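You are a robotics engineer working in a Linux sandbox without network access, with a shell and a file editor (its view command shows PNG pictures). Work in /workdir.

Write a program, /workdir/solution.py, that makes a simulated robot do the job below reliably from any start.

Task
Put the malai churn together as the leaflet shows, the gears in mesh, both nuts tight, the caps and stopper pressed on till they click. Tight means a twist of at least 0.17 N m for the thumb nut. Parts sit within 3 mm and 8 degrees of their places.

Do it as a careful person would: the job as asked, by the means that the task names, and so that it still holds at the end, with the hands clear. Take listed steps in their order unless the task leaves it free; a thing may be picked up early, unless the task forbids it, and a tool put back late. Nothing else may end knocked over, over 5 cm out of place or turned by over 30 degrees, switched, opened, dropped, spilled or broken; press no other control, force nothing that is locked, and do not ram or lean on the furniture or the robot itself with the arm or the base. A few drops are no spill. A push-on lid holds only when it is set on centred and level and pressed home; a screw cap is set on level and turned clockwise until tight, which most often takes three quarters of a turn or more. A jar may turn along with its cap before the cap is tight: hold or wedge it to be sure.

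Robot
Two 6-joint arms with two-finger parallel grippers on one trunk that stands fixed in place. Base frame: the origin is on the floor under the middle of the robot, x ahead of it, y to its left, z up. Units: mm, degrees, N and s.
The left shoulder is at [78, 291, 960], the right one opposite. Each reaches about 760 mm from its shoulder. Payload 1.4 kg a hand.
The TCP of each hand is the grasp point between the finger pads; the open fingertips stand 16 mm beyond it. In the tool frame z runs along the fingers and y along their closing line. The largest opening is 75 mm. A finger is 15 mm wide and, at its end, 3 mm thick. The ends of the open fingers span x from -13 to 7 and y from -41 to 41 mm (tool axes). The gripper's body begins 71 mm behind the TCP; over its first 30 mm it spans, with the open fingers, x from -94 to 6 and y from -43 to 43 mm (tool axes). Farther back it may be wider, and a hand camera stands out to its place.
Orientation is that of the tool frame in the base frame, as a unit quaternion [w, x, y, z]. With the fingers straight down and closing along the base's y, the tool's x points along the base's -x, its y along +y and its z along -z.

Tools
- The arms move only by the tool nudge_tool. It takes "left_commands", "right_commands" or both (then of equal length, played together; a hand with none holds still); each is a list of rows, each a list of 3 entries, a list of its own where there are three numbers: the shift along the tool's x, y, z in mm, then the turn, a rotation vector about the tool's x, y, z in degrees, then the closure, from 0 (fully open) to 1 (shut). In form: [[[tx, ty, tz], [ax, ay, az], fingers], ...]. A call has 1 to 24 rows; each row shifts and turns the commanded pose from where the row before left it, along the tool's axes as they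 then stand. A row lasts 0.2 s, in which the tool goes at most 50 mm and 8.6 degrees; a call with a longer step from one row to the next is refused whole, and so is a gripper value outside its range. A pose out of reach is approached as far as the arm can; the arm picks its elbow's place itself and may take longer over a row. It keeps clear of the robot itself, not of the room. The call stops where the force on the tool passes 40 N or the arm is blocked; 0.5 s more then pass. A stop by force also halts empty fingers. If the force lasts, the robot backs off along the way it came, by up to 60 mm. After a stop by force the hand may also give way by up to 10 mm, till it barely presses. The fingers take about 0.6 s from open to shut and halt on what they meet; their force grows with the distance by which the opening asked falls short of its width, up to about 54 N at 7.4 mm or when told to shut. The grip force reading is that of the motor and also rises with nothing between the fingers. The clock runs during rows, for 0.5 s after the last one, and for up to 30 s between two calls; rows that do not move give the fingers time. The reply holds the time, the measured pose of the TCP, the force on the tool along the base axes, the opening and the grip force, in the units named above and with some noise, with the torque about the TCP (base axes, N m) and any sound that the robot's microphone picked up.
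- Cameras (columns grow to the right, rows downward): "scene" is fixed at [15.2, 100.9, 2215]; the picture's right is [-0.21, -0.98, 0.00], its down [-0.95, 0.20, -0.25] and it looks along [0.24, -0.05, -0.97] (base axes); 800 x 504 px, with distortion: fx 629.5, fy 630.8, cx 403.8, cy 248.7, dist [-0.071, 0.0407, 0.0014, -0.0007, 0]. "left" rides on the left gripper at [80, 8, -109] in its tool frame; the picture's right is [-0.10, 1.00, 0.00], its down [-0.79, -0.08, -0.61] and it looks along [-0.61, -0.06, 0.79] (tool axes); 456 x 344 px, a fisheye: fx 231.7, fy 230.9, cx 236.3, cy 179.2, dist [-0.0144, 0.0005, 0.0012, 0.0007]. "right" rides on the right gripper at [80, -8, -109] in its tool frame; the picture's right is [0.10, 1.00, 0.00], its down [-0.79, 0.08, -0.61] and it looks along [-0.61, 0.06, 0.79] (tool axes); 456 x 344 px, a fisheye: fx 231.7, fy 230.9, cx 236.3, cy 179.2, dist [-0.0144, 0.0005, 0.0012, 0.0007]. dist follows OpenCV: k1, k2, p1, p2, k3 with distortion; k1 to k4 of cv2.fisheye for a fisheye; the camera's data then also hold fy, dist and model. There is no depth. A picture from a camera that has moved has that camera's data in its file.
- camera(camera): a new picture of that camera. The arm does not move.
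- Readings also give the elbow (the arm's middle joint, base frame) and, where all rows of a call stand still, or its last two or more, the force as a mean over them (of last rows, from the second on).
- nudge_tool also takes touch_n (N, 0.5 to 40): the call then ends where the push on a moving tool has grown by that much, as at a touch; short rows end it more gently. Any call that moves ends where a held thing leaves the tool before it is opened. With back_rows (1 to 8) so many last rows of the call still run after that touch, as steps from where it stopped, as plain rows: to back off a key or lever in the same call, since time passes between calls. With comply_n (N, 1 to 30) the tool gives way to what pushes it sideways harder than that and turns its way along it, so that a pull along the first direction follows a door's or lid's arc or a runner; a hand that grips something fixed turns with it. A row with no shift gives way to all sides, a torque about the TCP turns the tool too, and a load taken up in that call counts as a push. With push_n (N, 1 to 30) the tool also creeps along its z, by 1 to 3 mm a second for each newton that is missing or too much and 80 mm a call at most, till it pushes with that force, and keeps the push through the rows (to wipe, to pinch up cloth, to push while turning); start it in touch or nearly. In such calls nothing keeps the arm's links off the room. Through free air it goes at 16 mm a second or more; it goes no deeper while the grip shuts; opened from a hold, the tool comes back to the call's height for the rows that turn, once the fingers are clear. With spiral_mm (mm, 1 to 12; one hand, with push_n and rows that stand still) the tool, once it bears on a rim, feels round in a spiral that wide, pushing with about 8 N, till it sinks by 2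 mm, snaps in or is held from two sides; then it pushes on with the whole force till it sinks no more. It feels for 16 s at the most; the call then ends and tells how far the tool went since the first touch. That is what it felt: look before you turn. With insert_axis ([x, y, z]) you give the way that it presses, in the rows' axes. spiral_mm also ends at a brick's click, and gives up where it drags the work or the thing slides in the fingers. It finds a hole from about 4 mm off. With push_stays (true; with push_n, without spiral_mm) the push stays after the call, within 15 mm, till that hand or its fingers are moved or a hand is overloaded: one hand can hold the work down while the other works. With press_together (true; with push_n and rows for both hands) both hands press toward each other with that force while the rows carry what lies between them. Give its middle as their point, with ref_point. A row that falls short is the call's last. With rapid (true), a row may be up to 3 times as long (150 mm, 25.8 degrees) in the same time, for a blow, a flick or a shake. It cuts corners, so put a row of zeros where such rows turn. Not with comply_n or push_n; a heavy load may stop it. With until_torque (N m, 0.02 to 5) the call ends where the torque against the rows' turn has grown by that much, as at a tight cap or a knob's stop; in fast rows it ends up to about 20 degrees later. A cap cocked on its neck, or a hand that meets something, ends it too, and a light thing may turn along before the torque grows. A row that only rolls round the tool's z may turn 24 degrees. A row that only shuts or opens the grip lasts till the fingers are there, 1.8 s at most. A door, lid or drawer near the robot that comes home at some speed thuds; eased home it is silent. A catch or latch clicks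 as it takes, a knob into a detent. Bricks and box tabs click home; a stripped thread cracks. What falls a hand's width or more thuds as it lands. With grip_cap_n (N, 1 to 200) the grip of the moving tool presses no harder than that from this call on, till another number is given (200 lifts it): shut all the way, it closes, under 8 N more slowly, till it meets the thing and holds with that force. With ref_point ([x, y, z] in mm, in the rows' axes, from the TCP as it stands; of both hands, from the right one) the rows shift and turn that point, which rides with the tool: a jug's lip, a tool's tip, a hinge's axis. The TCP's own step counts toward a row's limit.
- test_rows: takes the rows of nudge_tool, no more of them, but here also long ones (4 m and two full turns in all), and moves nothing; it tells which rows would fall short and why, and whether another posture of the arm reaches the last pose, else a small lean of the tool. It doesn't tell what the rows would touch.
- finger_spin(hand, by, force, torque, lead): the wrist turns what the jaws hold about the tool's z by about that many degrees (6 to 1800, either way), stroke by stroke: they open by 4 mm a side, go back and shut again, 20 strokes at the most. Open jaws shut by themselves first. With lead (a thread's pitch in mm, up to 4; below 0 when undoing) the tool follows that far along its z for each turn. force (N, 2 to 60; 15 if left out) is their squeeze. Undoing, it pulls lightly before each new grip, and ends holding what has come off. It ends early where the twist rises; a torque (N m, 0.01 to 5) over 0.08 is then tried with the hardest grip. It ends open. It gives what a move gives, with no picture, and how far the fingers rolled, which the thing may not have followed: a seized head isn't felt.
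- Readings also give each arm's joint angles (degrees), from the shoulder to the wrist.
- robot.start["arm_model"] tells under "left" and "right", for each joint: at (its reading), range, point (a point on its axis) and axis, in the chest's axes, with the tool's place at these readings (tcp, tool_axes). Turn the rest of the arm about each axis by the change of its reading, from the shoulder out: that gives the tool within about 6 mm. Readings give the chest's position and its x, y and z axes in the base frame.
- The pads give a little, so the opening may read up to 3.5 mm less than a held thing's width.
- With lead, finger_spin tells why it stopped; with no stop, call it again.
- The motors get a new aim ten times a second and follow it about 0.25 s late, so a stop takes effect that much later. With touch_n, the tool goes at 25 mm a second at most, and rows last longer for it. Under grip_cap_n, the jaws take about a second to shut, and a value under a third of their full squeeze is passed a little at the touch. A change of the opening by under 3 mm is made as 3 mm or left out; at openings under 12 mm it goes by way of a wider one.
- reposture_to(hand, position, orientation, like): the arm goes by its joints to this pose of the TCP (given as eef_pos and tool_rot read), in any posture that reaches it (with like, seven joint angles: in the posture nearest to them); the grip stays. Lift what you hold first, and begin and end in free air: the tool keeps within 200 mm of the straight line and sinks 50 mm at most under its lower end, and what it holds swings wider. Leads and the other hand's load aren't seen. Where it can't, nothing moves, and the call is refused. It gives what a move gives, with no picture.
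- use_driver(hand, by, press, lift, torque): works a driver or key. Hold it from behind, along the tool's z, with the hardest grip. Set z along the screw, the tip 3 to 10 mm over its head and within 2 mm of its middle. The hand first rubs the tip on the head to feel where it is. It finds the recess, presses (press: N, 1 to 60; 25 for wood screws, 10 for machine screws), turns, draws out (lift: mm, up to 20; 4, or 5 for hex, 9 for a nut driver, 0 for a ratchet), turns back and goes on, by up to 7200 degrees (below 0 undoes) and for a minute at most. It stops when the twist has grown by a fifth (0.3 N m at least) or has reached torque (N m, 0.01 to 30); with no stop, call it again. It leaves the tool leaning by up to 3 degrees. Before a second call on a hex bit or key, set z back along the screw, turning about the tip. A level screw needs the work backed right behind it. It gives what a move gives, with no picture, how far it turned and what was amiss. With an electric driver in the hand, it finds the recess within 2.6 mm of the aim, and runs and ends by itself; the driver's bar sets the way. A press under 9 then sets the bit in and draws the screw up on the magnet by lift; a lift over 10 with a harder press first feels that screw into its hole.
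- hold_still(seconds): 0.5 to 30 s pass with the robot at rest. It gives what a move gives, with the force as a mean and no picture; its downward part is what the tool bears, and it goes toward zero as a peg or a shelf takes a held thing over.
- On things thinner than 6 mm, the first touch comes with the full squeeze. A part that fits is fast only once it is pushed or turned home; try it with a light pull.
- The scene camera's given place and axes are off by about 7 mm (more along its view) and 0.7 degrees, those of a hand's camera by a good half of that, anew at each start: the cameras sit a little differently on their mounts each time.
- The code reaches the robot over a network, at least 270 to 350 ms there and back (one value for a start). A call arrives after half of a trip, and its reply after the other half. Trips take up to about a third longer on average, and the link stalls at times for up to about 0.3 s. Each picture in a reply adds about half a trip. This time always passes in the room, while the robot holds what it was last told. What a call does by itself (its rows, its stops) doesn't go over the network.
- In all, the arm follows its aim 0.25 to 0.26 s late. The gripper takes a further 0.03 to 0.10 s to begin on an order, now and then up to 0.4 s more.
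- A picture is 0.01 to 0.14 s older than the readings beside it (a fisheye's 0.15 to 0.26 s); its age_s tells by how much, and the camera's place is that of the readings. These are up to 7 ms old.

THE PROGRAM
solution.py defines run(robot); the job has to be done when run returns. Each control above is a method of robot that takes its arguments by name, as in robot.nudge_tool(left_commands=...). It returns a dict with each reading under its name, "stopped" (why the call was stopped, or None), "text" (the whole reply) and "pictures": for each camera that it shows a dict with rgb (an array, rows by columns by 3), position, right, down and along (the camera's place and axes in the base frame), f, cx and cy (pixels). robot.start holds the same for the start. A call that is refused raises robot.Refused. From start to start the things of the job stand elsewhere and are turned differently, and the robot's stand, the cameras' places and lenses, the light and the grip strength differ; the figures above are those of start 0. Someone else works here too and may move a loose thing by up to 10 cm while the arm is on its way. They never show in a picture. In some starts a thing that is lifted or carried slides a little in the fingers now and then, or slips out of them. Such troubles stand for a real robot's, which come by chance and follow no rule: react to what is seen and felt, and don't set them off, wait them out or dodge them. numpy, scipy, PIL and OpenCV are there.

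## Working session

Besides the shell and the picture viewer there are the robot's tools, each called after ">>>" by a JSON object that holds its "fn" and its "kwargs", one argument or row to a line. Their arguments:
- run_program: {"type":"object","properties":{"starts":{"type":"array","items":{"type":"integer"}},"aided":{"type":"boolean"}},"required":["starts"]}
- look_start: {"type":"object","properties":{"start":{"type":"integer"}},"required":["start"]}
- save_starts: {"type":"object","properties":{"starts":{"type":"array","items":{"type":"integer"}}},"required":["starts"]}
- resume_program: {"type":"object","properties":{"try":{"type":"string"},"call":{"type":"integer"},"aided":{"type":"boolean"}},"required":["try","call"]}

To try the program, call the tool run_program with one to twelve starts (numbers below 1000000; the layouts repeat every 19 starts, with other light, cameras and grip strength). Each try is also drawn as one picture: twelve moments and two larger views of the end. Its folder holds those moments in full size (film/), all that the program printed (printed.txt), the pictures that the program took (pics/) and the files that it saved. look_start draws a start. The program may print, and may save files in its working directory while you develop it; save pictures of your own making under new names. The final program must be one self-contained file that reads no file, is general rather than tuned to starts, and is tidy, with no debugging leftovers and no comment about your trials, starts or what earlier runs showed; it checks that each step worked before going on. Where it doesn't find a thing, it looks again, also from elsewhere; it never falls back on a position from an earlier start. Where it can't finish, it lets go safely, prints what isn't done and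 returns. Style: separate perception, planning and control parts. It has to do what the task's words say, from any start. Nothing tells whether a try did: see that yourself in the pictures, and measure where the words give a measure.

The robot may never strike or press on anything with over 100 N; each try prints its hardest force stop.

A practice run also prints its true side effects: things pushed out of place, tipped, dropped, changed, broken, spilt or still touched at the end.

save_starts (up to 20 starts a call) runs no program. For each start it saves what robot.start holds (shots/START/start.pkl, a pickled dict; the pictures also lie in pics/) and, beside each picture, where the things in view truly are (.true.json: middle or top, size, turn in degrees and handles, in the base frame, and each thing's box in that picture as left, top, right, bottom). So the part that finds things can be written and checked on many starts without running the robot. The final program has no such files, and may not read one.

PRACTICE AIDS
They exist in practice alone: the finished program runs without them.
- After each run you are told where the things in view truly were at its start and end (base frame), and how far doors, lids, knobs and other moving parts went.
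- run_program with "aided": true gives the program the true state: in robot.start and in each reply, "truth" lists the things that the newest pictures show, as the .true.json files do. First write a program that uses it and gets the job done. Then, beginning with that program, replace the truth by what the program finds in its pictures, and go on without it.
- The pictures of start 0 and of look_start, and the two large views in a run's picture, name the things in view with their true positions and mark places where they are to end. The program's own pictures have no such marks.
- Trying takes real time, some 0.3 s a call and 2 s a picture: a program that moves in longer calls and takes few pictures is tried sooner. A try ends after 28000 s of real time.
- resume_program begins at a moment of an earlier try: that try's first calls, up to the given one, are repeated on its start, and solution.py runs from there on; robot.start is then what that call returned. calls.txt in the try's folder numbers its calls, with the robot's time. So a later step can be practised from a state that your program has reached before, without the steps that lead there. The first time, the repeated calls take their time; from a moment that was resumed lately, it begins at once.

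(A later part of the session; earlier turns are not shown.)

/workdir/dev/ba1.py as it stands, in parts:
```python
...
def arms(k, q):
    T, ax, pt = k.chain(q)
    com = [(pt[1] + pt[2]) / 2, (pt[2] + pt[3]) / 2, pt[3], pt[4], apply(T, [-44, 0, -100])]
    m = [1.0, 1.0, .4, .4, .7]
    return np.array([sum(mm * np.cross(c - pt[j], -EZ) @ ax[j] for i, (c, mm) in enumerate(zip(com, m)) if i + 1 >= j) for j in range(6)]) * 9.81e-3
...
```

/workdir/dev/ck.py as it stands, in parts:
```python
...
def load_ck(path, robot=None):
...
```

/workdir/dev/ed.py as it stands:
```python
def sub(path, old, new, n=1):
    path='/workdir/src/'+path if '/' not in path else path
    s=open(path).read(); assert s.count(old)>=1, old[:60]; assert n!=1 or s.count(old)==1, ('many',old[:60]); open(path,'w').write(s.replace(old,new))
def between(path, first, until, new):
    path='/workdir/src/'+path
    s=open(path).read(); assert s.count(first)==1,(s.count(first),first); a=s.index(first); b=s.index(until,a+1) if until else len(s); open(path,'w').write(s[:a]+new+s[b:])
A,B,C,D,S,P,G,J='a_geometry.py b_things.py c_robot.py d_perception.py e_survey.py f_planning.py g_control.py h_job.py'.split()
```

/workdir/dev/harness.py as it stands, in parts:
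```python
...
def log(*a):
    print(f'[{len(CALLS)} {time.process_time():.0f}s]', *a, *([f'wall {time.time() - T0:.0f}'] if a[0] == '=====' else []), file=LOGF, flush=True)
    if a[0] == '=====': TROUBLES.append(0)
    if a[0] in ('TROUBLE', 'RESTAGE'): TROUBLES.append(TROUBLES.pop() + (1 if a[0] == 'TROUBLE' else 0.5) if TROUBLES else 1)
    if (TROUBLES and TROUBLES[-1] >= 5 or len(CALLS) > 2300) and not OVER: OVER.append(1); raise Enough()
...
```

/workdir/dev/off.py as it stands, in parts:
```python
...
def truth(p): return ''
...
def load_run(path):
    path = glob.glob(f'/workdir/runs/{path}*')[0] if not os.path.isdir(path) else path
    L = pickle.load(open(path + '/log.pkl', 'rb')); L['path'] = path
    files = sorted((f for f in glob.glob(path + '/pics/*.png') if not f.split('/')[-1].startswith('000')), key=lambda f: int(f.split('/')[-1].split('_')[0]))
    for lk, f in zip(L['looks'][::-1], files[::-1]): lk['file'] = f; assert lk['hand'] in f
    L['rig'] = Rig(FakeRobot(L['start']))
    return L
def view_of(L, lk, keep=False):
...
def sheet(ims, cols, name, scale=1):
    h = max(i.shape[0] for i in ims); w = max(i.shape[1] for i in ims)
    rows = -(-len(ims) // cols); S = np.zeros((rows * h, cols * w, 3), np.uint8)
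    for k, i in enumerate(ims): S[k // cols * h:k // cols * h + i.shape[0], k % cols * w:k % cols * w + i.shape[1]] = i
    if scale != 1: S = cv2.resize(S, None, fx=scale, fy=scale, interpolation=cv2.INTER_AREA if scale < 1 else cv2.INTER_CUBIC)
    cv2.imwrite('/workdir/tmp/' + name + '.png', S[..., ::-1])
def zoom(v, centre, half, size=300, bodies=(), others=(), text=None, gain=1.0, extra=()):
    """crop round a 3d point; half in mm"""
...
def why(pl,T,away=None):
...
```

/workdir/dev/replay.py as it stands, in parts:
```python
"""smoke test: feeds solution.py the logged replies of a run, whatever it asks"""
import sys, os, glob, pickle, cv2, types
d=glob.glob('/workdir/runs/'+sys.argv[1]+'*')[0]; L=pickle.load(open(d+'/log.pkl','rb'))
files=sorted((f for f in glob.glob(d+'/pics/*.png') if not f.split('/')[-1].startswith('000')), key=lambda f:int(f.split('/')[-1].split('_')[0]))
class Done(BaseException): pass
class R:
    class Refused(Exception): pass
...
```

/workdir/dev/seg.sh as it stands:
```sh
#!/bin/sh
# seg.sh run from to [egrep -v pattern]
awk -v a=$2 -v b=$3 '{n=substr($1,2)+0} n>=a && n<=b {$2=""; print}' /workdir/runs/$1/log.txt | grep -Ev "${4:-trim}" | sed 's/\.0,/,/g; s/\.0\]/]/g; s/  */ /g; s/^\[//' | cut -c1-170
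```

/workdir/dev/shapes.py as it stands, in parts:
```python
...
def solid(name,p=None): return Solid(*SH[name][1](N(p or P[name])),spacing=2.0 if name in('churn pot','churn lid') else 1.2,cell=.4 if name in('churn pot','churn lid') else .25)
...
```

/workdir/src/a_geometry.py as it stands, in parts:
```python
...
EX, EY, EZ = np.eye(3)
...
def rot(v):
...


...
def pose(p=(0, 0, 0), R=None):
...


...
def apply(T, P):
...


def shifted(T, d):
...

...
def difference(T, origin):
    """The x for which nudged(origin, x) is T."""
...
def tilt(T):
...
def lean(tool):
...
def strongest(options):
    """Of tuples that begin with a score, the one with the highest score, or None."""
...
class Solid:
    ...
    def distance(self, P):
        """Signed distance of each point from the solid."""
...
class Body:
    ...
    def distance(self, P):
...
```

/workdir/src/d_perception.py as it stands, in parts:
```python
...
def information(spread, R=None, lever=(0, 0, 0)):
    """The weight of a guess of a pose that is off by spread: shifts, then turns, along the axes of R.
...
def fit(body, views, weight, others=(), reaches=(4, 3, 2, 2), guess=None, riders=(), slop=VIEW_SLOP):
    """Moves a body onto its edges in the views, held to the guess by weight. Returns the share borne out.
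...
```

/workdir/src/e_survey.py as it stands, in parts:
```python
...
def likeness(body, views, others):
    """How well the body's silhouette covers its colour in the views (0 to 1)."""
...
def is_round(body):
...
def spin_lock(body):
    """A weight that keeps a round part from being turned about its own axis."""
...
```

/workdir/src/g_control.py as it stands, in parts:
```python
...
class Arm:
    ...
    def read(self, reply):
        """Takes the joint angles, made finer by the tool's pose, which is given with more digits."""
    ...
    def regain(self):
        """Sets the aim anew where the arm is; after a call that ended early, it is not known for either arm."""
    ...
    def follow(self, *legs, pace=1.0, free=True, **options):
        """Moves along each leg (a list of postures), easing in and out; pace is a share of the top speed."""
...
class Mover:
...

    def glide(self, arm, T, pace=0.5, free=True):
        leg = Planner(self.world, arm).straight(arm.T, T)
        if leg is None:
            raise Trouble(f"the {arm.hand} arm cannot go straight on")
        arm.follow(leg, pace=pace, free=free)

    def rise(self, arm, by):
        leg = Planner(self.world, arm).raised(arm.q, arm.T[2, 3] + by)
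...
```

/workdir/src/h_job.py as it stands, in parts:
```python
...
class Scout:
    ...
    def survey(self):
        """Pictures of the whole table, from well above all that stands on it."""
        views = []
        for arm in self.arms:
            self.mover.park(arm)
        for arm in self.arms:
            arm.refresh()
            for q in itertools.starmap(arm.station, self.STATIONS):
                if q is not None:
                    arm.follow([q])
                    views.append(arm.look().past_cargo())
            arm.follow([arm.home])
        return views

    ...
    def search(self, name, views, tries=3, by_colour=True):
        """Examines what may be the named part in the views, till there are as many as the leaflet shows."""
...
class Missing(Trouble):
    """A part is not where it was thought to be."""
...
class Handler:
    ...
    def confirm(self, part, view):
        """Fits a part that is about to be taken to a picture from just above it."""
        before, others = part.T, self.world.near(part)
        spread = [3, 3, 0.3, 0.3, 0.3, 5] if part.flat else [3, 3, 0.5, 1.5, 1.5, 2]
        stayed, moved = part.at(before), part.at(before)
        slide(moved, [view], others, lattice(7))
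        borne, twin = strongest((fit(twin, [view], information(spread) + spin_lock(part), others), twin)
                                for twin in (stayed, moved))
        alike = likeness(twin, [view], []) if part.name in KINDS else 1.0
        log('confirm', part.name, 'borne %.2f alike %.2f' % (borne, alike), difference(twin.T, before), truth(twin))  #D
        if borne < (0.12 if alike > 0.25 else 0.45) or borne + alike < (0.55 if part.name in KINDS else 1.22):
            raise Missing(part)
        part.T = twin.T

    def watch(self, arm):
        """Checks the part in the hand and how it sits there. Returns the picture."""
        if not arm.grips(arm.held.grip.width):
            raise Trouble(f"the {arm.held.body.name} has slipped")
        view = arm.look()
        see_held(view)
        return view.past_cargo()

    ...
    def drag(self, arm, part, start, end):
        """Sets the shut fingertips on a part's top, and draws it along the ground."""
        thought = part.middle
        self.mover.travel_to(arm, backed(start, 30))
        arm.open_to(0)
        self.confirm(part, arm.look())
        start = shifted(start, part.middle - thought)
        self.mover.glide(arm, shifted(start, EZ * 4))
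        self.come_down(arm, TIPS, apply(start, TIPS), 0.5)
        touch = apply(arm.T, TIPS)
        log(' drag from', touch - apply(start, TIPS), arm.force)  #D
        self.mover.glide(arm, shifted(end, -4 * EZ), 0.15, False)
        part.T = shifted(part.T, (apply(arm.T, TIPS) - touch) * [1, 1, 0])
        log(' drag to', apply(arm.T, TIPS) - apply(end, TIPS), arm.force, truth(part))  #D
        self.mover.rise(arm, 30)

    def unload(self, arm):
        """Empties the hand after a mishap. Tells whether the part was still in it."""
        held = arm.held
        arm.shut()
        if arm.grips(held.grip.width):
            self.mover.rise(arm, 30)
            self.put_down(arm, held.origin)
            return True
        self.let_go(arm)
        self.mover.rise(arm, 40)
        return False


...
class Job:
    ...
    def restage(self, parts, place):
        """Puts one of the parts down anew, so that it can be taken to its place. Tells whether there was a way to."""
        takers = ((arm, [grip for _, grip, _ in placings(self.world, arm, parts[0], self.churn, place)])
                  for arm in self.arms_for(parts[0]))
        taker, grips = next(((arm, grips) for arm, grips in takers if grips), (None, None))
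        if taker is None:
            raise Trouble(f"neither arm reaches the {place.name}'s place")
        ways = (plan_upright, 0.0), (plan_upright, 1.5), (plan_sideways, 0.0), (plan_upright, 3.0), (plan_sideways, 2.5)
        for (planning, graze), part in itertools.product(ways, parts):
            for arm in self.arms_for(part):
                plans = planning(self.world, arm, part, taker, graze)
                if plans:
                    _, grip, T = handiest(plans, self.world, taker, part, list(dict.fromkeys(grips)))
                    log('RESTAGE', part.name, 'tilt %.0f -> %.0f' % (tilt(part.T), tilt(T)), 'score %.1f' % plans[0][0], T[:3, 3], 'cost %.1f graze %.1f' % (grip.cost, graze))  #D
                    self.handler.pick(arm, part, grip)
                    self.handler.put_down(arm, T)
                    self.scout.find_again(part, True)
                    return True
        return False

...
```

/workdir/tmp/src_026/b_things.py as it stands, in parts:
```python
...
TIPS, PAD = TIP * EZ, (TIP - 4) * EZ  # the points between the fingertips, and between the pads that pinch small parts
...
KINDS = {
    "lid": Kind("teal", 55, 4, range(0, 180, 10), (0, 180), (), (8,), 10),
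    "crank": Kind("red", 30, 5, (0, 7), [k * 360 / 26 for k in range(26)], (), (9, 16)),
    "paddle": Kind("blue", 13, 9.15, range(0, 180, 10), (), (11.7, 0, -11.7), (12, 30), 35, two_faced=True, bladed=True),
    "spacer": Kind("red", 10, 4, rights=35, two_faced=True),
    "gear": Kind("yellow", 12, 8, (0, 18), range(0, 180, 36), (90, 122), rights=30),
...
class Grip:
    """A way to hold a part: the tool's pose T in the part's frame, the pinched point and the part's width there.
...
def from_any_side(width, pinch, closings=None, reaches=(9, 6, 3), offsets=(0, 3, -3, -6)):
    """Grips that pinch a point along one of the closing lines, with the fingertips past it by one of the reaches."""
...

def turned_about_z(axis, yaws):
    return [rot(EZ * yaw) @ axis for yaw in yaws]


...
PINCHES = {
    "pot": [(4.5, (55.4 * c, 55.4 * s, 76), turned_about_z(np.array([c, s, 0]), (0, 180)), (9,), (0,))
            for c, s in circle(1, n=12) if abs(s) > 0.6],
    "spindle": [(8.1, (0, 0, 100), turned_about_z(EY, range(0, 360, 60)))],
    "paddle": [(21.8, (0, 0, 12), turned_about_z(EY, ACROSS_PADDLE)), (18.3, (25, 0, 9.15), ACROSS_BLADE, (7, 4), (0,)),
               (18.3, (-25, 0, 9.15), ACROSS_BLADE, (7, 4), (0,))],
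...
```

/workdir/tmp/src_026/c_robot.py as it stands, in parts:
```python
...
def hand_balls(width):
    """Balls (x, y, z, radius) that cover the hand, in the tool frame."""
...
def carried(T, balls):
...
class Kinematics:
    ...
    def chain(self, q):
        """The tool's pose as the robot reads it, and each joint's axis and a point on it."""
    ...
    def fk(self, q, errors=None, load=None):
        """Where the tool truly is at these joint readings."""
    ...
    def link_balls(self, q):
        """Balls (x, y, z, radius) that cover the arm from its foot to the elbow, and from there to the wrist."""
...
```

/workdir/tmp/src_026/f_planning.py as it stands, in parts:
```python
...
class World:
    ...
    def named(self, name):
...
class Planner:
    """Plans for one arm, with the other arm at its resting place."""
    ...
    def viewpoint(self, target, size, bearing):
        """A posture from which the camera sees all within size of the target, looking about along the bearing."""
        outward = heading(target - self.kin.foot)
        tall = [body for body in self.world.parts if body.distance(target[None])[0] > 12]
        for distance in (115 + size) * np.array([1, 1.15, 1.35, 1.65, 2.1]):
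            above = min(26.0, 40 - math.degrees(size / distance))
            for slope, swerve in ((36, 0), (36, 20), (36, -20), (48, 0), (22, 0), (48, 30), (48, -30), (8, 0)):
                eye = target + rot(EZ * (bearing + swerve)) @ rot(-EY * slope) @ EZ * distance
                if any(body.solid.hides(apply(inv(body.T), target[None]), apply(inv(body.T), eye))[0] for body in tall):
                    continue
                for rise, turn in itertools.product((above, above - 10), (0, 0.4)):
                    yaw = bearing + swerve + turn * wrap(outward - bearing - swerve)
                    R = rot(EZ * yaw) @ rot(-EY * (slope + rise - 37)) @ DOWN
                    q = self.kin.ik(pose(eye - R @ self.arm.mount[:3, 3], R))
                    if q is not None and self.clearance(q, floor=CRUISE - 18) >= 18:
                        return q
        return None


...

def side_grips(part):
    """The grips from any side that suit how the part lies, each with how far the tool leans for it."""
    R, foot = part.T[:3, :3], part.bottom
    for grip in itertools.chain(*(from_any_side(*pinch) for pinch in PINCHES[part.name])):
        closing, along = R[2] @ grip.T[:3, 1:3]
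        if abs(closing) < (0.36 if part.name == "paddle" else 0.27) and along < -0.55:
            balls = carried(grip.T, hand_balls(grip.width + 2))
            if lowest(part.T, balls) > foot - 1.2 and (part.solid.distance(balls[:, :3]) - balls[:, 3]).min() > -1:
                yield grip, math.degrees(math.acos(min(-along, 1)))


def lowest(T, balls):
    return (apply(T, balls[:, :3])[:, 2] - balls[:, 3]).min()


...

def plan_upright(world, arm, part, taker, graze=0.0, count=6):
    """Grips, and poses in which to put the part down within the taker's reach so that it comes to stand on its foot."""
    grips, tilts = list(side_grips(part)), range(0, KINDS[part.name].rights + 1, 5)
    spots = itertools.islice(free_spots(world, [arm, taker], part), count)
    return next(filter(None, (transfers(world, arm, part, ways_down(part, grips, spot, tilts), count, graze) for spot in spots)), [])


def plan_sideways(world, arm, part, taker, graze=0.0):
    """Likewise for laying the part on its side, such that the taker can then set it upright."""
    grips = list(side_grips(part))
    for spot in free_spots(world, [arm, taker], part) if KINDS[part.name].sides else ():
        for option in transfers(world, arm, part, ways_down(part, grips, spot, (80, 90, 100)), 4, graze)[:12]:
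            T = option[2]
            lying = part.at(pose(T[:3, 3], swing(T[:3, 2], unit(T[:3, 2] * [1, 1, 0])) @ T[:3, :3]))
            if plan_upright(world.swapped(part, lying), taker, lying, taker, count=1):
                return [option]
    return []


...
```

```bash
cd /workdir && cat > dev/v1.py <<'E'
exec(open('/workdir/dev/off.py').read())
ims=[]
L=load_run('027_start28')
for lk in L['looks']:
    if lk['call'] in (976,994,989,990,991) or 985<lk['call']<989: v=view_of(L,lk); ims.append(zoom(v,np.array([333,108,748.]),40,230,text=str(lk['call']),gain=1.5))
ims=ims[:4]
L=load_run('027_start19')
for lk in L['looks']:
    if lk['call'] in (520,531,561,600): v=view_of(L,lk); ims.append(zoom(v,np.array([359,1,830.]),95,230,text=str(lk['call']),gain=1.2))
sheet(ims,4,'a')
E
python3 dev/v1.py; dev/seg.sh 027_start19 495 560 "trim|regained|turned j6|hover|dip to| lid |spindle yaw" | cut -c1-150 | head -24
```

```text
495 held 0.49 [-0.03 -0.02 -0.07 0.02 0.3 -0.01] TRUE [315, 61, 884] yaw 24 tilt 0 err [-0.9 0. 0.8]
495 pot 0.54 [-0.38 -0.39 0.91 -0.08 0.15 0.13] [359.48 2.76 740.08]
498 held 0.46 [-0.01 -0.05 -0.05 0.03 0. -0.01] TRUE [314, 60, 857] yaw 24 tilt 0 err [-0.1 0.8 0.9]
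498 pot 0.51 [ 0.4 0.58 0.18 0.01 -0.05 -0. ] [359.9 3.35 740.23]
503 held 0.47 [ 0. 0.01 -0. -0.02 0.01 0.01] TRUE [315, 62, 857] yaw 24 tilt 1 err [-0.1 0. 1.5]
503 pot 0.49 [-0.33 -0.11 -0.02 -0. 0.02 -0.03] [359.58 3.24 740.21]
504 DOWN [-0.42 0.02 0.47 -1.06 0.54 0.28] [-1.3 -3.2 5.3]
508 pot 0.50 [ 0.45 0.65 -0.13 0. -0.07 0.5 ] [360.01 3.86 740.1 ]
508 CHECK nut 1 0.37 0.39 [0.68 0. ] [-0.19 -0.62 1.5 0.1 -0.73 -0. ] TRUE [314, 60, 844] yaw 24 tilt 0 err [-0.3 0.7 1.1]
508 PLACED nut TRUE [314, 60, 844] yaw 24 tilt 0 err [-0.3 0.7 1.1]
511 pot sought 0.45 0.57 [-1.19 -2.33 -0.87 -0.09 -0.02 -0.29]
511 pot 0.57 [-1.19 -2.33 -0.87 -0.09 -0.02 -0.29] [358.85 1.54 739.23]
512 pot 0.57 [ 0.04 -0.04 -0.01 0.02 0. -0.01] [358.9 1.49 739.19]
515 shut [ 0.03 1.63 -0.14] 24.2 TRUE [314, 60, 844] yaw 24 tilt 0 err [-1.2 -1.4 0.1]
520 pot sought 0.18 0.22 [ 0.23 3.32 0.46 -0.25 -0.4 0.17]
520 POT UNSEEN 0.18
525 shut [-0.17 1.4 0.14] 23.4 TRUE [314, 60, 844] yaw -175 tilt 0 err [-1.2 -1.4 -0.5]
531 pot sought 0.20 0.19 [-0.92 3.8 0.57 -0.3 -0.36 0.58]
531 POT UNSEEN 0.20
535 shut [0.58 1.13 0.25] 23.8 TRUE [314, 60, 843] yaw -16 tilt 0 err [-1.2 -1.4 0. ]
540 pot sought 0.20 0.25 [-0.14 3.32 0.39 -0.23 -0.37 0.38]
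540 POT UNSEEN 0.20
545 shut [ 0.47 1.3 -0.01] 23.8 TRUE [314, 60, 843] yaw 147 tilt 0 err [-1.2 -1.4 -0.5]
551 pot sought 0.23 0.24 [ 0.36 2.9 0.36 -0.1 -0.32 0.22]
```

View /workdir/tmp/a.png

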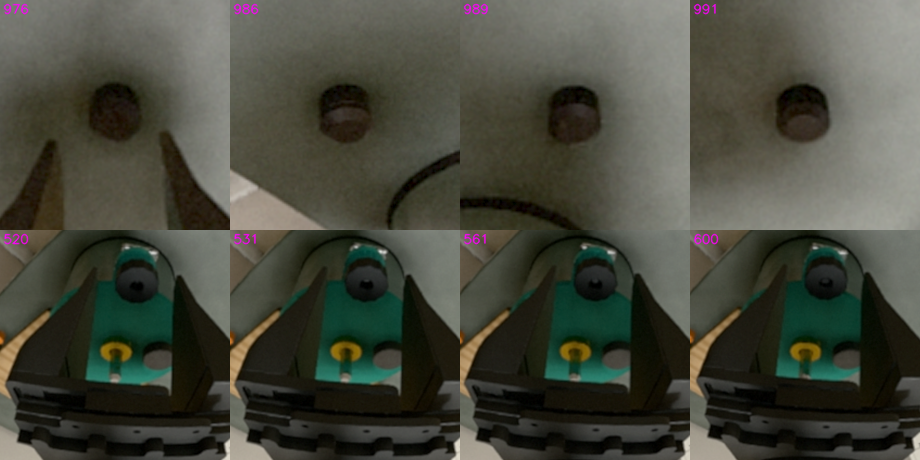

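```bash
cd /workdir && cat > dev/v2.py <<'E'
exec(open('/workdir/dev/off.py').read())
L=load_run('027_start18'); job=load_ck('/workdir/runs/027_start18/ck_230.pkl'); W=job.world; arm=job.rig.arms[0]
print(L['calls'][274][2]['text'][:330])
for s in L['sends']:
    if 231<=s['call']<=245 or 266<=s['call']<=276:
        pl=Planner(W,arm,30); g=lambda q:(lambda b:(W.fixtures[0].distance(b[:,:3])-b[:,3]).min())(np.vstack([carried(arm.kin.fk(q),hand_balls(30)),arm.kin.link_balls(q)[1]]))
        print(s['call'],s['by'],apply(arm.kin.fk(s['q1']),TIPS).round(1),(s['aims'][-1]-s['r1']).round(1),'slab %.1f'%g(s['q1']),s['force'].round())
E
python3 dev/v2.py; grep -h "SHORT" runs/027_*/log.txt | wc -l
```

```text
1Traceback (most recent call last):
  File "/workdir/dev/v2.py", line 3, in <module>
    print(L['calls'][274][2]['text'][:330])
          ~~~~~~~~~~~~~~~~~~^^^^^^^^
KeyError: 'text'
```

```bash
cd /workdir && sed -i '/\[274\]/d' dev/v2.py && python3 dev/v2.py; grep -A8 "SHORT" runs/027_start18/log.txt | cut -c1-200 | head -10
```

```text
231 open_to [203.7 140.  779.2] [-0.5  1.   0.3 -0.9 -1.  -0.6] slab 8.6 [ 0. -1.  3.]
233 follow [201.1 132.9 756.9] [ 0.5  1.4 -0.9 -1.6 -1.1 -1.1] slab 12.1 [-4.  4.  4.]
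234 relax [200.5 133.1 757.1] [ 0.2  0.2 -0.2 -0.3 -0.1 -0.1] slab 12.1 [-1.  2.  0.]
235 trim [201.  132.8 757.1] [ 0.2  0.1 -0.2 -0.5 -0.  -0.1] slab 12.3 [-1.  1.  1.]
236 trim [201.2 132.6 757. ] [ 0.2  0.1 -0.2 -0.5  0.  -0.1] slab 12.4 [-1. -1.  1.]
237 trim [201.1 132.4 757.1] [ 0.2  0.1 -0.2 -0.5 -0.  -0.1] slab 12.4 [0. 2. 1.]
238 trim [201.2 132.3 757.1] [ 0.2  0.1 -0.2 -0.5 -0.  -0.1] slab 12.4 [-0.  2.  1.]
239 trim [201.3 132.2 757.1] [ 0.2  0.1 -0.2 -0.5 -0.  -0.1] slab 12.5 [1. 1. 1.]
240 trim [201.4 132.2 757. ] [ 0.2  0.1 -0.2 -0.5 -0.  -0.1] slab 12.6 [ 1. -1.  2.]
241 trim [201.4 132.3 757.1] [ 0.2  0.1 -0.2 -0.5 -0.  -0.1] slab 12.6 [-0.  1.  0.]
242 dip [201.  132.  757.1] [ 0.1  2.4  0.1 -0.4 -0.  -0.1] slab 12.9 [-2.  3. 10.]
243 dip [201.1 132.  757.1] [ 0.2  2.5  0.2 -0.5 -0.1 -0. ] slab 13.7 [-0.  2. 11.]
244 shut [191.3 136.1 754.3] [ 0.2  1.   0.3 -1.6  0.8 -0.4] slab 8.8 [-0.  1.  7.]
245 open_to [190.8 136.7 755. ] [ 0.3  1.1  0.3 -1.9  1.  -0.4] slab 8.7 [-0.  1.  1.]
267 follow [172.8 165.  763.1] [ 0.6  0.7  0.7 -1.9 -1.1  1.1] slab 4.8 [2. 1. 3.]
268 relax [173.1 164.5 763. ] [ 0.3  0.1 -0.2 -0.2 -0.1  0. ] slab 5.0 [-1.  0.  0.]
269 trim [173.4 164.5 763. ] [ 0.3  0.1 -0.2 -1.2 -0.   0. ] slab 5.2 [-2.  0. -0.]
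270 trim [173.9 163.9 762.8] [ 0.2  0.1 -0.2 -1.1  0.   0.1] slab 5.6 [-0.  2.  2.]
271 trim [174.1 163.7 762.8] [ 0.2  0.  -0.1 -1.2  0.1 -0. ] slab 5.8 [1. 2. 2.]
272 dip [166.4 161.9 763.9] [ 0.3  1.3 -0.1 -1.2  1.2  0. ] slab 1.7 [-3.  1.  6.]
273 dip [158.7 163.  761.9] [ 0.3  1.8 -0.2 -0.7  0.4  0. ] slab -0.2 [-2. -0.  3.]
274 dip [158.5 163.1 761.6] [ 0.3  3.  -0.2 -0.2 -0.  -0. ] slab -0.3 [-0.  0.  1.]
276 follow [224.   66.8 762. ] [ 0.5  1.1 -0.5 -1.2  0.7  1.3] slab 55.5 [-4.  4.  4.]
[275 74s]    SHORT int angles: [14.9, 28.7, 0.0, 143.4, 34.4, 67.3, 72.4]
left_elbow: [201.8, 262.0, 1192.0]
left hand out of reach, approached as far as the arm can: row 1 (row 1: the arm would meet the robot's body; short by 4.0 mm and 0.0 degrees)
right_eef_pos: [262.6, -334.
[276 74s]  regained [-0.07 -0.02 -0.01  0.03 -0.03  0.  ]
[276 74s]  drag from [-16.64  -1.14   2.87] [-0.5  0.2  1.1]
[278 74s]  drag to [-6.7  -2.04  3.53] [-4.2   3.81  4.29] TRUE [225.0, 74.0, 749.0] yaw 117 tilt 180 err [ 17.4 -10.3   0.2]
[288 77s] examine paddle [242.37  63.72] 0.51 ('paddle', 'tilt 1', True, 'TRUE [225.0, 74.0, 749.0] yaw 117 tilt 180 err [-1.4 -2.3 -0.1]') [165, 223, 223]
[288 77s] MOUNT left score 9.1 lean 13
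```

```bash
cd /workdir && python3 - <<'E'
import glob,re,numpy as np
rows=[]
for f in sorted(glob.glob('runs/02[457]_*/log.txt')):
    L=open(f).read().split('\n'); name=None
    for i,l in enumerate(L):
        m=re.search(r'confirm (.*) borne',l)
        if m: name=m[1]
        m=re.search(r' closed \[(.*?)\] ([\d.]+) ([\d.]+)',l)
        if m:
            x=[float(v) for v in m[1].split()]; ok='taken' in L[i+1] or 'taken' in L[i+2]
            rows.append((f[5:17],l.split(' ')[0],name,x[2],np.hypot(x[0],x[1]),float(m[2])-float(m[3]),ok))
print(len(rows),sum(r[-1] for r in rows))
for r in rows:
    if r[3]>3.2 or not r[-1] or r[4]>5: print(r[0],r[1],r[2],'z %.1f xy %.1f dw %.1f'%r[3:6],r[6])
E
```

```text
510 507
024_start3/l [827 nut z 3.5 xy 0.3 dw -1.1 True
024_start9/l [254 spindle z 3.8 xy 0.6 dw -1.1 True
025_start0/l [177 spindle z 3.6 xy 0.2 dw -1.1 True
025_start12/ [177 spindle z 3.3 xy 0.0 dw -1.1 True
025_start13/ [305 lid z -3.8 xy 1.7 dw 7.0 False
025_start14/ [177 spindle z 3.2 xy 0.4 dw -1.0 True
025_start16/ [168 spindle z 3.5 xy 0.8 dw -1.1 True
025_start16/ [940 axle cap z 3.5 xy 1.1 dw -1.4 True
025_start18/ [158 spindle z 3.2 xy 0.5 dw -1.1 True
025_start18/ [249 paddle z 4.1 xy 4.8 dw -1.5 True
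025_start18/ [348 ring z 0.5 xy 7.3 dw -1.1 True
025_start2/l [174 spindle z 4.0 xy 0.6 dw -1.0 True
025_start2/l [418 ring z 4.3 xy 6.8 dw -2.3 True
025_start4/l [167 spindle z 4.0 xy 0.7 dw -1.3 True
025_start5/l [276 paddle z 3.2 xy 0.2 dw -1.4 True
025_start6/l [155 pot z 0.3 xy 6.1 dw 0.2 True
025_start6/l [171 spindle z 3.4 xy 0.7 dw -1.1 True
025_start7/l [173 spindle z 3.4 xy 0.2 dw -1.1 True
025_start7/l [309 lid z 2.7 xy 5.3 dw -0.8 True
027_start17/ [172 spindle z 3.4 xy 0.4 dw -1.2 True
027_start17/ [263 paddle z 4.3 xy 2.2 dw -1.4 True
027_start18/ [245 paddle z 3.2 xy 8.3 dw -15.5 False
027_start18/ [892 crank z 3.3 xy 0.1 dw -1.6 True
027_start18/ [919 gear z -4.2 xy 2.1 dw 7.0 False
027_start20/ [179 spindle z 3.5 xy 0.1 dw -1.2 True
027_start22/ [169 spindle z 3.5 xy 0.5 dw -1.1 True
027_start25/ [156 pot z 0.2 xy 5.9 dw 0.6 True
```

```bash
cd /workdir && cat > /tmp/e9.py <<'E'
exec(open('/workdir/dev/ed.py').read())
sub(B, '''def turned_about_z(axis, yaws):''', '''def askew(grip, angle):
    """The grip with its closing line tilted by an angle, at which the part seems wider."""
    T = pose(grip.pinch, rot(grip.T[:3, 0] * angle)) @ pose(-grip.pinch) @ grip.T
    return Grip(T, grip.pinch, grip.width + abs(angle) / 10, cost=grip.cost + abs(angle) / 5)


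def turned_about_z(axis, yaws):''')
between(P, 'def side_grips(part):', 'def lowest(', '''def side_grips(part, skews=(0,)):
    """The grips from any side that suit how the part lies, each with how far the tool leans for it."""
    R, foot = part.T[:3, :3], part.bottom
    for square in itertools.chain(*(from_any_side(*pinch) for pinch in PINCHES[part.name])):
        closing, along = R[2] @ square.T[:3, 1:3]
        if abs(closing) < (0.36 if part.name == "paddle" else 0.27) and along < -0.55:
            for grip in (askew(square, skew) if skew else square for skew in skews):
                balls = carried(grip.T, hand_balls(grip.width + 2))
                if lowest(part.T, balls) > foot - 1.2 and (part.solid.distance(balls[:, :3]) - balls[:, 3]).min() > -1:
                    yield grip, lean(part.T @ grip.T)


''')
sub(P, '''def plan_upright(world, arm, part, taker, graze=0.0, count=6):''', '''def plan_upright(world, arm, part, taker, graze=0.0, count=6, skews=(0,)):''')
sub(P, '''    grips, tilts = list(side_grips(part)), range(0, KINDS''', '''    grips, tilts = list(side_grips(part, skews)), range(0, KINDS''')
sub(P, '''def plan_sideways(''', '''def plan_askew(world, arm, part, taker, graze=0.0):
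    """Likewise with the closing line tilted, which gets at a squat part under an overhang."""
    squat = is_round(part) and part.solid.high[2] > 12 and part.solid.radius < 25
    return plan_upright(world, arm, part, taker, graze, skews=(22, -22, 32, -32)) if squat else []


def plan_sideways(''')
sub(P, '''tall = [body for body in self.world.parts if body.distance''', '''tall = [body for body in self.world.parts + self.world.fixtures if body.distance''')
sub(J, '''        ways = (plan_upright, 0.0), (plan_upright, 1.5), (plan_sideways, 0.0), (plan_upright, 3.0), (plan_sideways, 2.5)
''', '''        ways = [(plan_upright, 0.0), (plan_upright, 1.5), (plan_sideways, 0.0), (plan_askew, 0.5), (plan_upright, 3.0),
                (plan_sideways, 2.5), (plan_askew, 2.5)]
''')
between(J, '''        borne, twin = strongest((fit(twin, [view], information(spread)''', '''    def watch(''', '''        rated = [(fit(twin, [view], information(spread) + spin_lock(part), others),
                  likeness(twin, [view], []) if part.name in KINDS else 0.33, twin) for twin in (stayed, moved)]
        borne, alike, twin = max(rated, key=lambda rating: rating[0] + rating[1] / 2)
        log('confirm', part.name, 'borne %.2f alike %.2f' % (borne, alike), difference(twin.T, before), truth(twin))  #D
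        if max(borne, alike) < 0.45 and (min(borne, alike / 2) < 0.12 or borne + alike < 0.55):
            raise Missing(part)
        part.T = twin.T

''')
between(J, '''        touch = apply(arm.T, TIPS)''', '''    def unload(''', '''        touch = apply(arm.T, TIPS)
        high = touch[2] - apply(start, TIPS)[2]
        log(' drag from', touch - apply(start, TIPS), arm.force)  #D
        if high < 3.5:
            self.mover.glide(arm, shifted(end, high * EZ), 0.15, False, push_n=4)
            part.T = shifted(part.T, (apply(arm.T, TIPS) - touch) * [1, 1, 0])
            log(' drag to', apply(arm.T, TIPS) - apply(end, TIPS), arm.force, truth(part))  #D
        self.mover.rise(arm, 30)
        arm.regain()
        self.world.setbacks += 1

''')
sub(G, '''    def glide(self, arm, T, pace=0.5, free=True):''', '''    def glide(self, arm, T, pace=0.5, free=True, **options):''')
sub(G, '''        arm.follow(leg, pace=pace, free=free)

    def rise''', '''        arm.follow(leg, pace=pace, free=free, **options)

    def rise''')
sub(J, '''        """Pictures of the whole table, from well above all that stands on it."""
        views = []
''', '''        """Pictures of the whole table, from well above all that stands on it; each further survey is from other places."""
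        views, spread = [], np.array([25, 25, 0, 15, 4]) * bool(self.album)
''')
sub(J, '''            for q in itertools.starmap(arm.station, self.STATIONS):
''', '''            for q in itertools.starmap(arm.station, self.STATIONS + spread * self.world.chance.uniform(-1, 1, (8, 5))):
''')
E
python3 /tmp/e9.py; grep -n "def lean" -A4 src/a_geometry.py; grep -n "arm.follow(.*\(touch\|comply\|push\)" src/*.py; cat > dev/r5.py <<'E'
exec(open('/workdir/dev/off.py').read())
job=load_ck('/workdir/runs/027_start17/ck_880.pkl'); W=job.world; p=W.named('spindle cap')[0]
for arm in job.rig.arms:
  for g in (0.5,2.5):
    t0=time.time(); pl=plan_askew(W,arm,p,arm,g); print(arm.hand,g,[(round(x[0],1),round(tilt(x[2])),x[1].width,round(lean(x[1].T))) for x in pl[:3]],time.time()-t0)
E
python3 dev/r5.py
```

```text
105:def lean(tool):
106-    return 180 - tilt(tool)
107-
108-
109-def level_distance(a, b):
left 0.5 [] 1.6787877082824707
left 2.5 [] 1.6621086597442627
right 0.5 [] 1.914278268814087
right 2.5 [] 1.8976328372955322
```

```bash
cd /workdir && cat > dev/r5.py <<'E'
exec(open('/workdir/dev/off.py').read())
import collections
job=load_ck('/workdir/runs/027_start17/ck_880.pkl'); W=job.world; p=W.named('spindle cap')[0]
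print(is_round(p),p.solid.high,p.solid.radius)
for sk in (15,22,32):
  gs=list(side_grips(p,(sk,-sk)))
  for arm in job.rig.arms:
    pl=Planner(W,arm,15.9+sk/10+12,[p])
    print(sk,arm.hand,len(gs),collections.Counter(why(pl,p.T@g.T) for g,_ in gs))
E
python3 dev/r5.py; grep -n '"spindle cap"' src/b_things.py | head -2
```

```text
True [ 8.95  8.95 16.1 ] 10.941887680143545
15 left 960 Counter({'at ik far': 505, 'at slab': 326, 'at ik j4': 69, 'at ik j6': 46, 'at other': 14})
15 right 960 Counter({'at slab': 431, 'at ik far': 341, 'at ik j3': 146, 'at ik j6': 40, 'at crank': 2})
22 left 480 Counter({'at ik far': 283, 'at slab': 149, 'at ik j6': 20, 'at ik j4': 17, 'at other': 10, 'at board': 1})
22 right 480 Counter({'at slab': 226, 'at ik far': 169, 'at ik j3': 62, 'at ik j6': 17, 'at board': 4, 'at crank': 2})
32 left 0 Counter()
32 right 0 Counter()
57:    "spindle cap": cap(7.95, 5.2),
86:    "spindle cap": Kind("orange", 8, 7.5, holes=[(0, 5.2)]),
```

```bash
cd /workdir && cat > /tmp/e10.py <<'E'
exec(open('/workdir/dev/ed.py').read())
between(B, 'def askew(', 'def turned_about_z(', '''def askew(grip, angle):
    """The grip with its closing line tilted by an angle, and raised for the lower finger's sake; the part then seems wider."""
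    pinch = grip.pinch + EZ * abs(angle) / 6
    T = pose(pinch, rot(grip.T[:3, 0] * angle)) @ pose(-grip.pinch) @ grip.T
    return Grip(T, pinch, grip.width + abs(angle) / 10, cost=grip.cost + abs(angle) / 5)


''')
sub(P,'skews=(22, -22, 32, -32)','skews=(20, -20, 27, -27, 34, -34)')
E
python3 /tmp/e10.py; cat > dev/r5.py <<'E'
exec(open('/workdir/dev/off.py').read())
import collections
job=load_ck('/workdir/runs/027_start17/ck_880.pkl'); W=job.world; p=W.named('spindle cap')[0]
for sk in (20,27,34):
  gs=list(side_grips(p,(sk,-sk)))
  for arm in job.rig.arms:
    pl=Planner(W,arm,15.9+sk/10+12,[p])
    print(sk,arm.hand,len(gs),{k:v for k,v in collections.Counter(why(pl,p.T@g.T) for g,_ in gs).items() if 'ik' not in k})
for arm in job.rig.arms:
  for g in (0.5,2.5):
    t0=time.time(); pl=plan_askew(W,arm,p,arm,g); print(arm.hand,g,[(round(x[0],1),round(tilt(x[2])),x[1].width,round(lean(x[1].T))) for x in pl[:3]],time.time()-t0)
E
python3 dev/r5.py
```

```text
20 left 2448 {'at slab': 813, 'at other': 31, 'at board': 9}
20 right 2448 {'at slab': 1067, 'at board': 18, 'at crank': 13}
27 left 1567 {'at other': 35, 'at slab': 467, 'at board': 8}
27 right 1567 {'at slab': 647, 'at board': 46, 'near slab': 4, 'ok': 8, 'at table': 1, 'at crank': 12}
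34 left 1316 {'at other': 33, 'at slab': 373, 'at pot': 1, 'near slab': 1, 'high crank': 2, 'ok': 1, 'at board': 6}
34 right 1316 {'ok': 26, 'at table': 13, 'at board': 50, 'high crank': 1, 'at slab': 489, 'at crank': 18, 'near slab': 3, 'at nut': 3}
left 0.5 [(np.float64(2.6), 5, 19.3, 35), (np.float64(2.1), 10, 19.3, 35), (np.float64(1.9), 10, 19.3, 35)] 5.410773277282715
left 2.5 [(np.float64(-0.0), 5, 17.9, 36), (np.float64(-0.1), 0, 17.9, 36), (np.float64(-0.2), 5, 17.9, 36)] 4.602880239486694
right 0.5 [(np.float64(3.5), 0, 18.6, 33), (np.float64(2.6), 10, 18.6, 33), (np.float64(2.4), 0, 18.6, 29)] 5.220417737960815
right 2.5 [(np.float64(3.5), 0, 18.6, 29), (np.float64(2.9), 0, 18.6, 29), (np.float64(2.9), 0, 18.6, 33)] 4.718378782272339
```

```bash
cd /workdir; ls; cat build.sh; wc -l src/*; ./build.sh dev/none.py && python3 dev/replay.py 025_start16 2>&1 | tail -5; tail -5 tmp/replay/log.txt
```

```text
__pycache__
build.sh
dev
pics
runs
shots
solution.py
src
start0
tmp
#!/bin/sh
# build.sh -> final program;  build.sh dev/x.py [more] -> dev program with harness
cd /workdir
if [ -z "$1" ]; then cat src/*.py | grep -v '#D$' > solution.py; else cat src/*.py dev/ck.py "$@" dev/harness.py > solution.py; fi
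python3 -m py_compile solution.py
   288 src/a_geometry.py
   205 src/b_things.py
   142 src/c_robot.py
   342 src/d_perception.py
   446 src/e_survey.py
   378 src/f_planning.py
   340 src/g_control.py
   695 src/h_job.py
  2836 total
replayed 268 of 959
[256 42s]  regained [-0.09 -0.08 -0.01  0.08  0.07  0.09]
[260 43s] confirm paddle borne 0.66 alike 0.75 [-0.71 -0.72 -0.22 -1.25  0.9   0.13] TRUE [510.0, 174.0, 756.0] yaw -108 tilt 9 err [ 0.1 -0.9 -0.2]
[261 43s]  at [-1.22  1.05  3.8   0.25  0.27 -0.03] lean 1 left [ 21.  57.  69.  53.  90. -72.]
[263 43s]    trim [ 2.43 -1.43] [-0.65 -0.15  0.  ] [-0.41 -0.17  0.02] [-0.01 -0.02 -0.  ] [1.99 1.88 1.2 ]
[267 43s]  closed [ 0.28  0.47  0.31 -0.04  0.03 -0.06] 33.5 21.8
```

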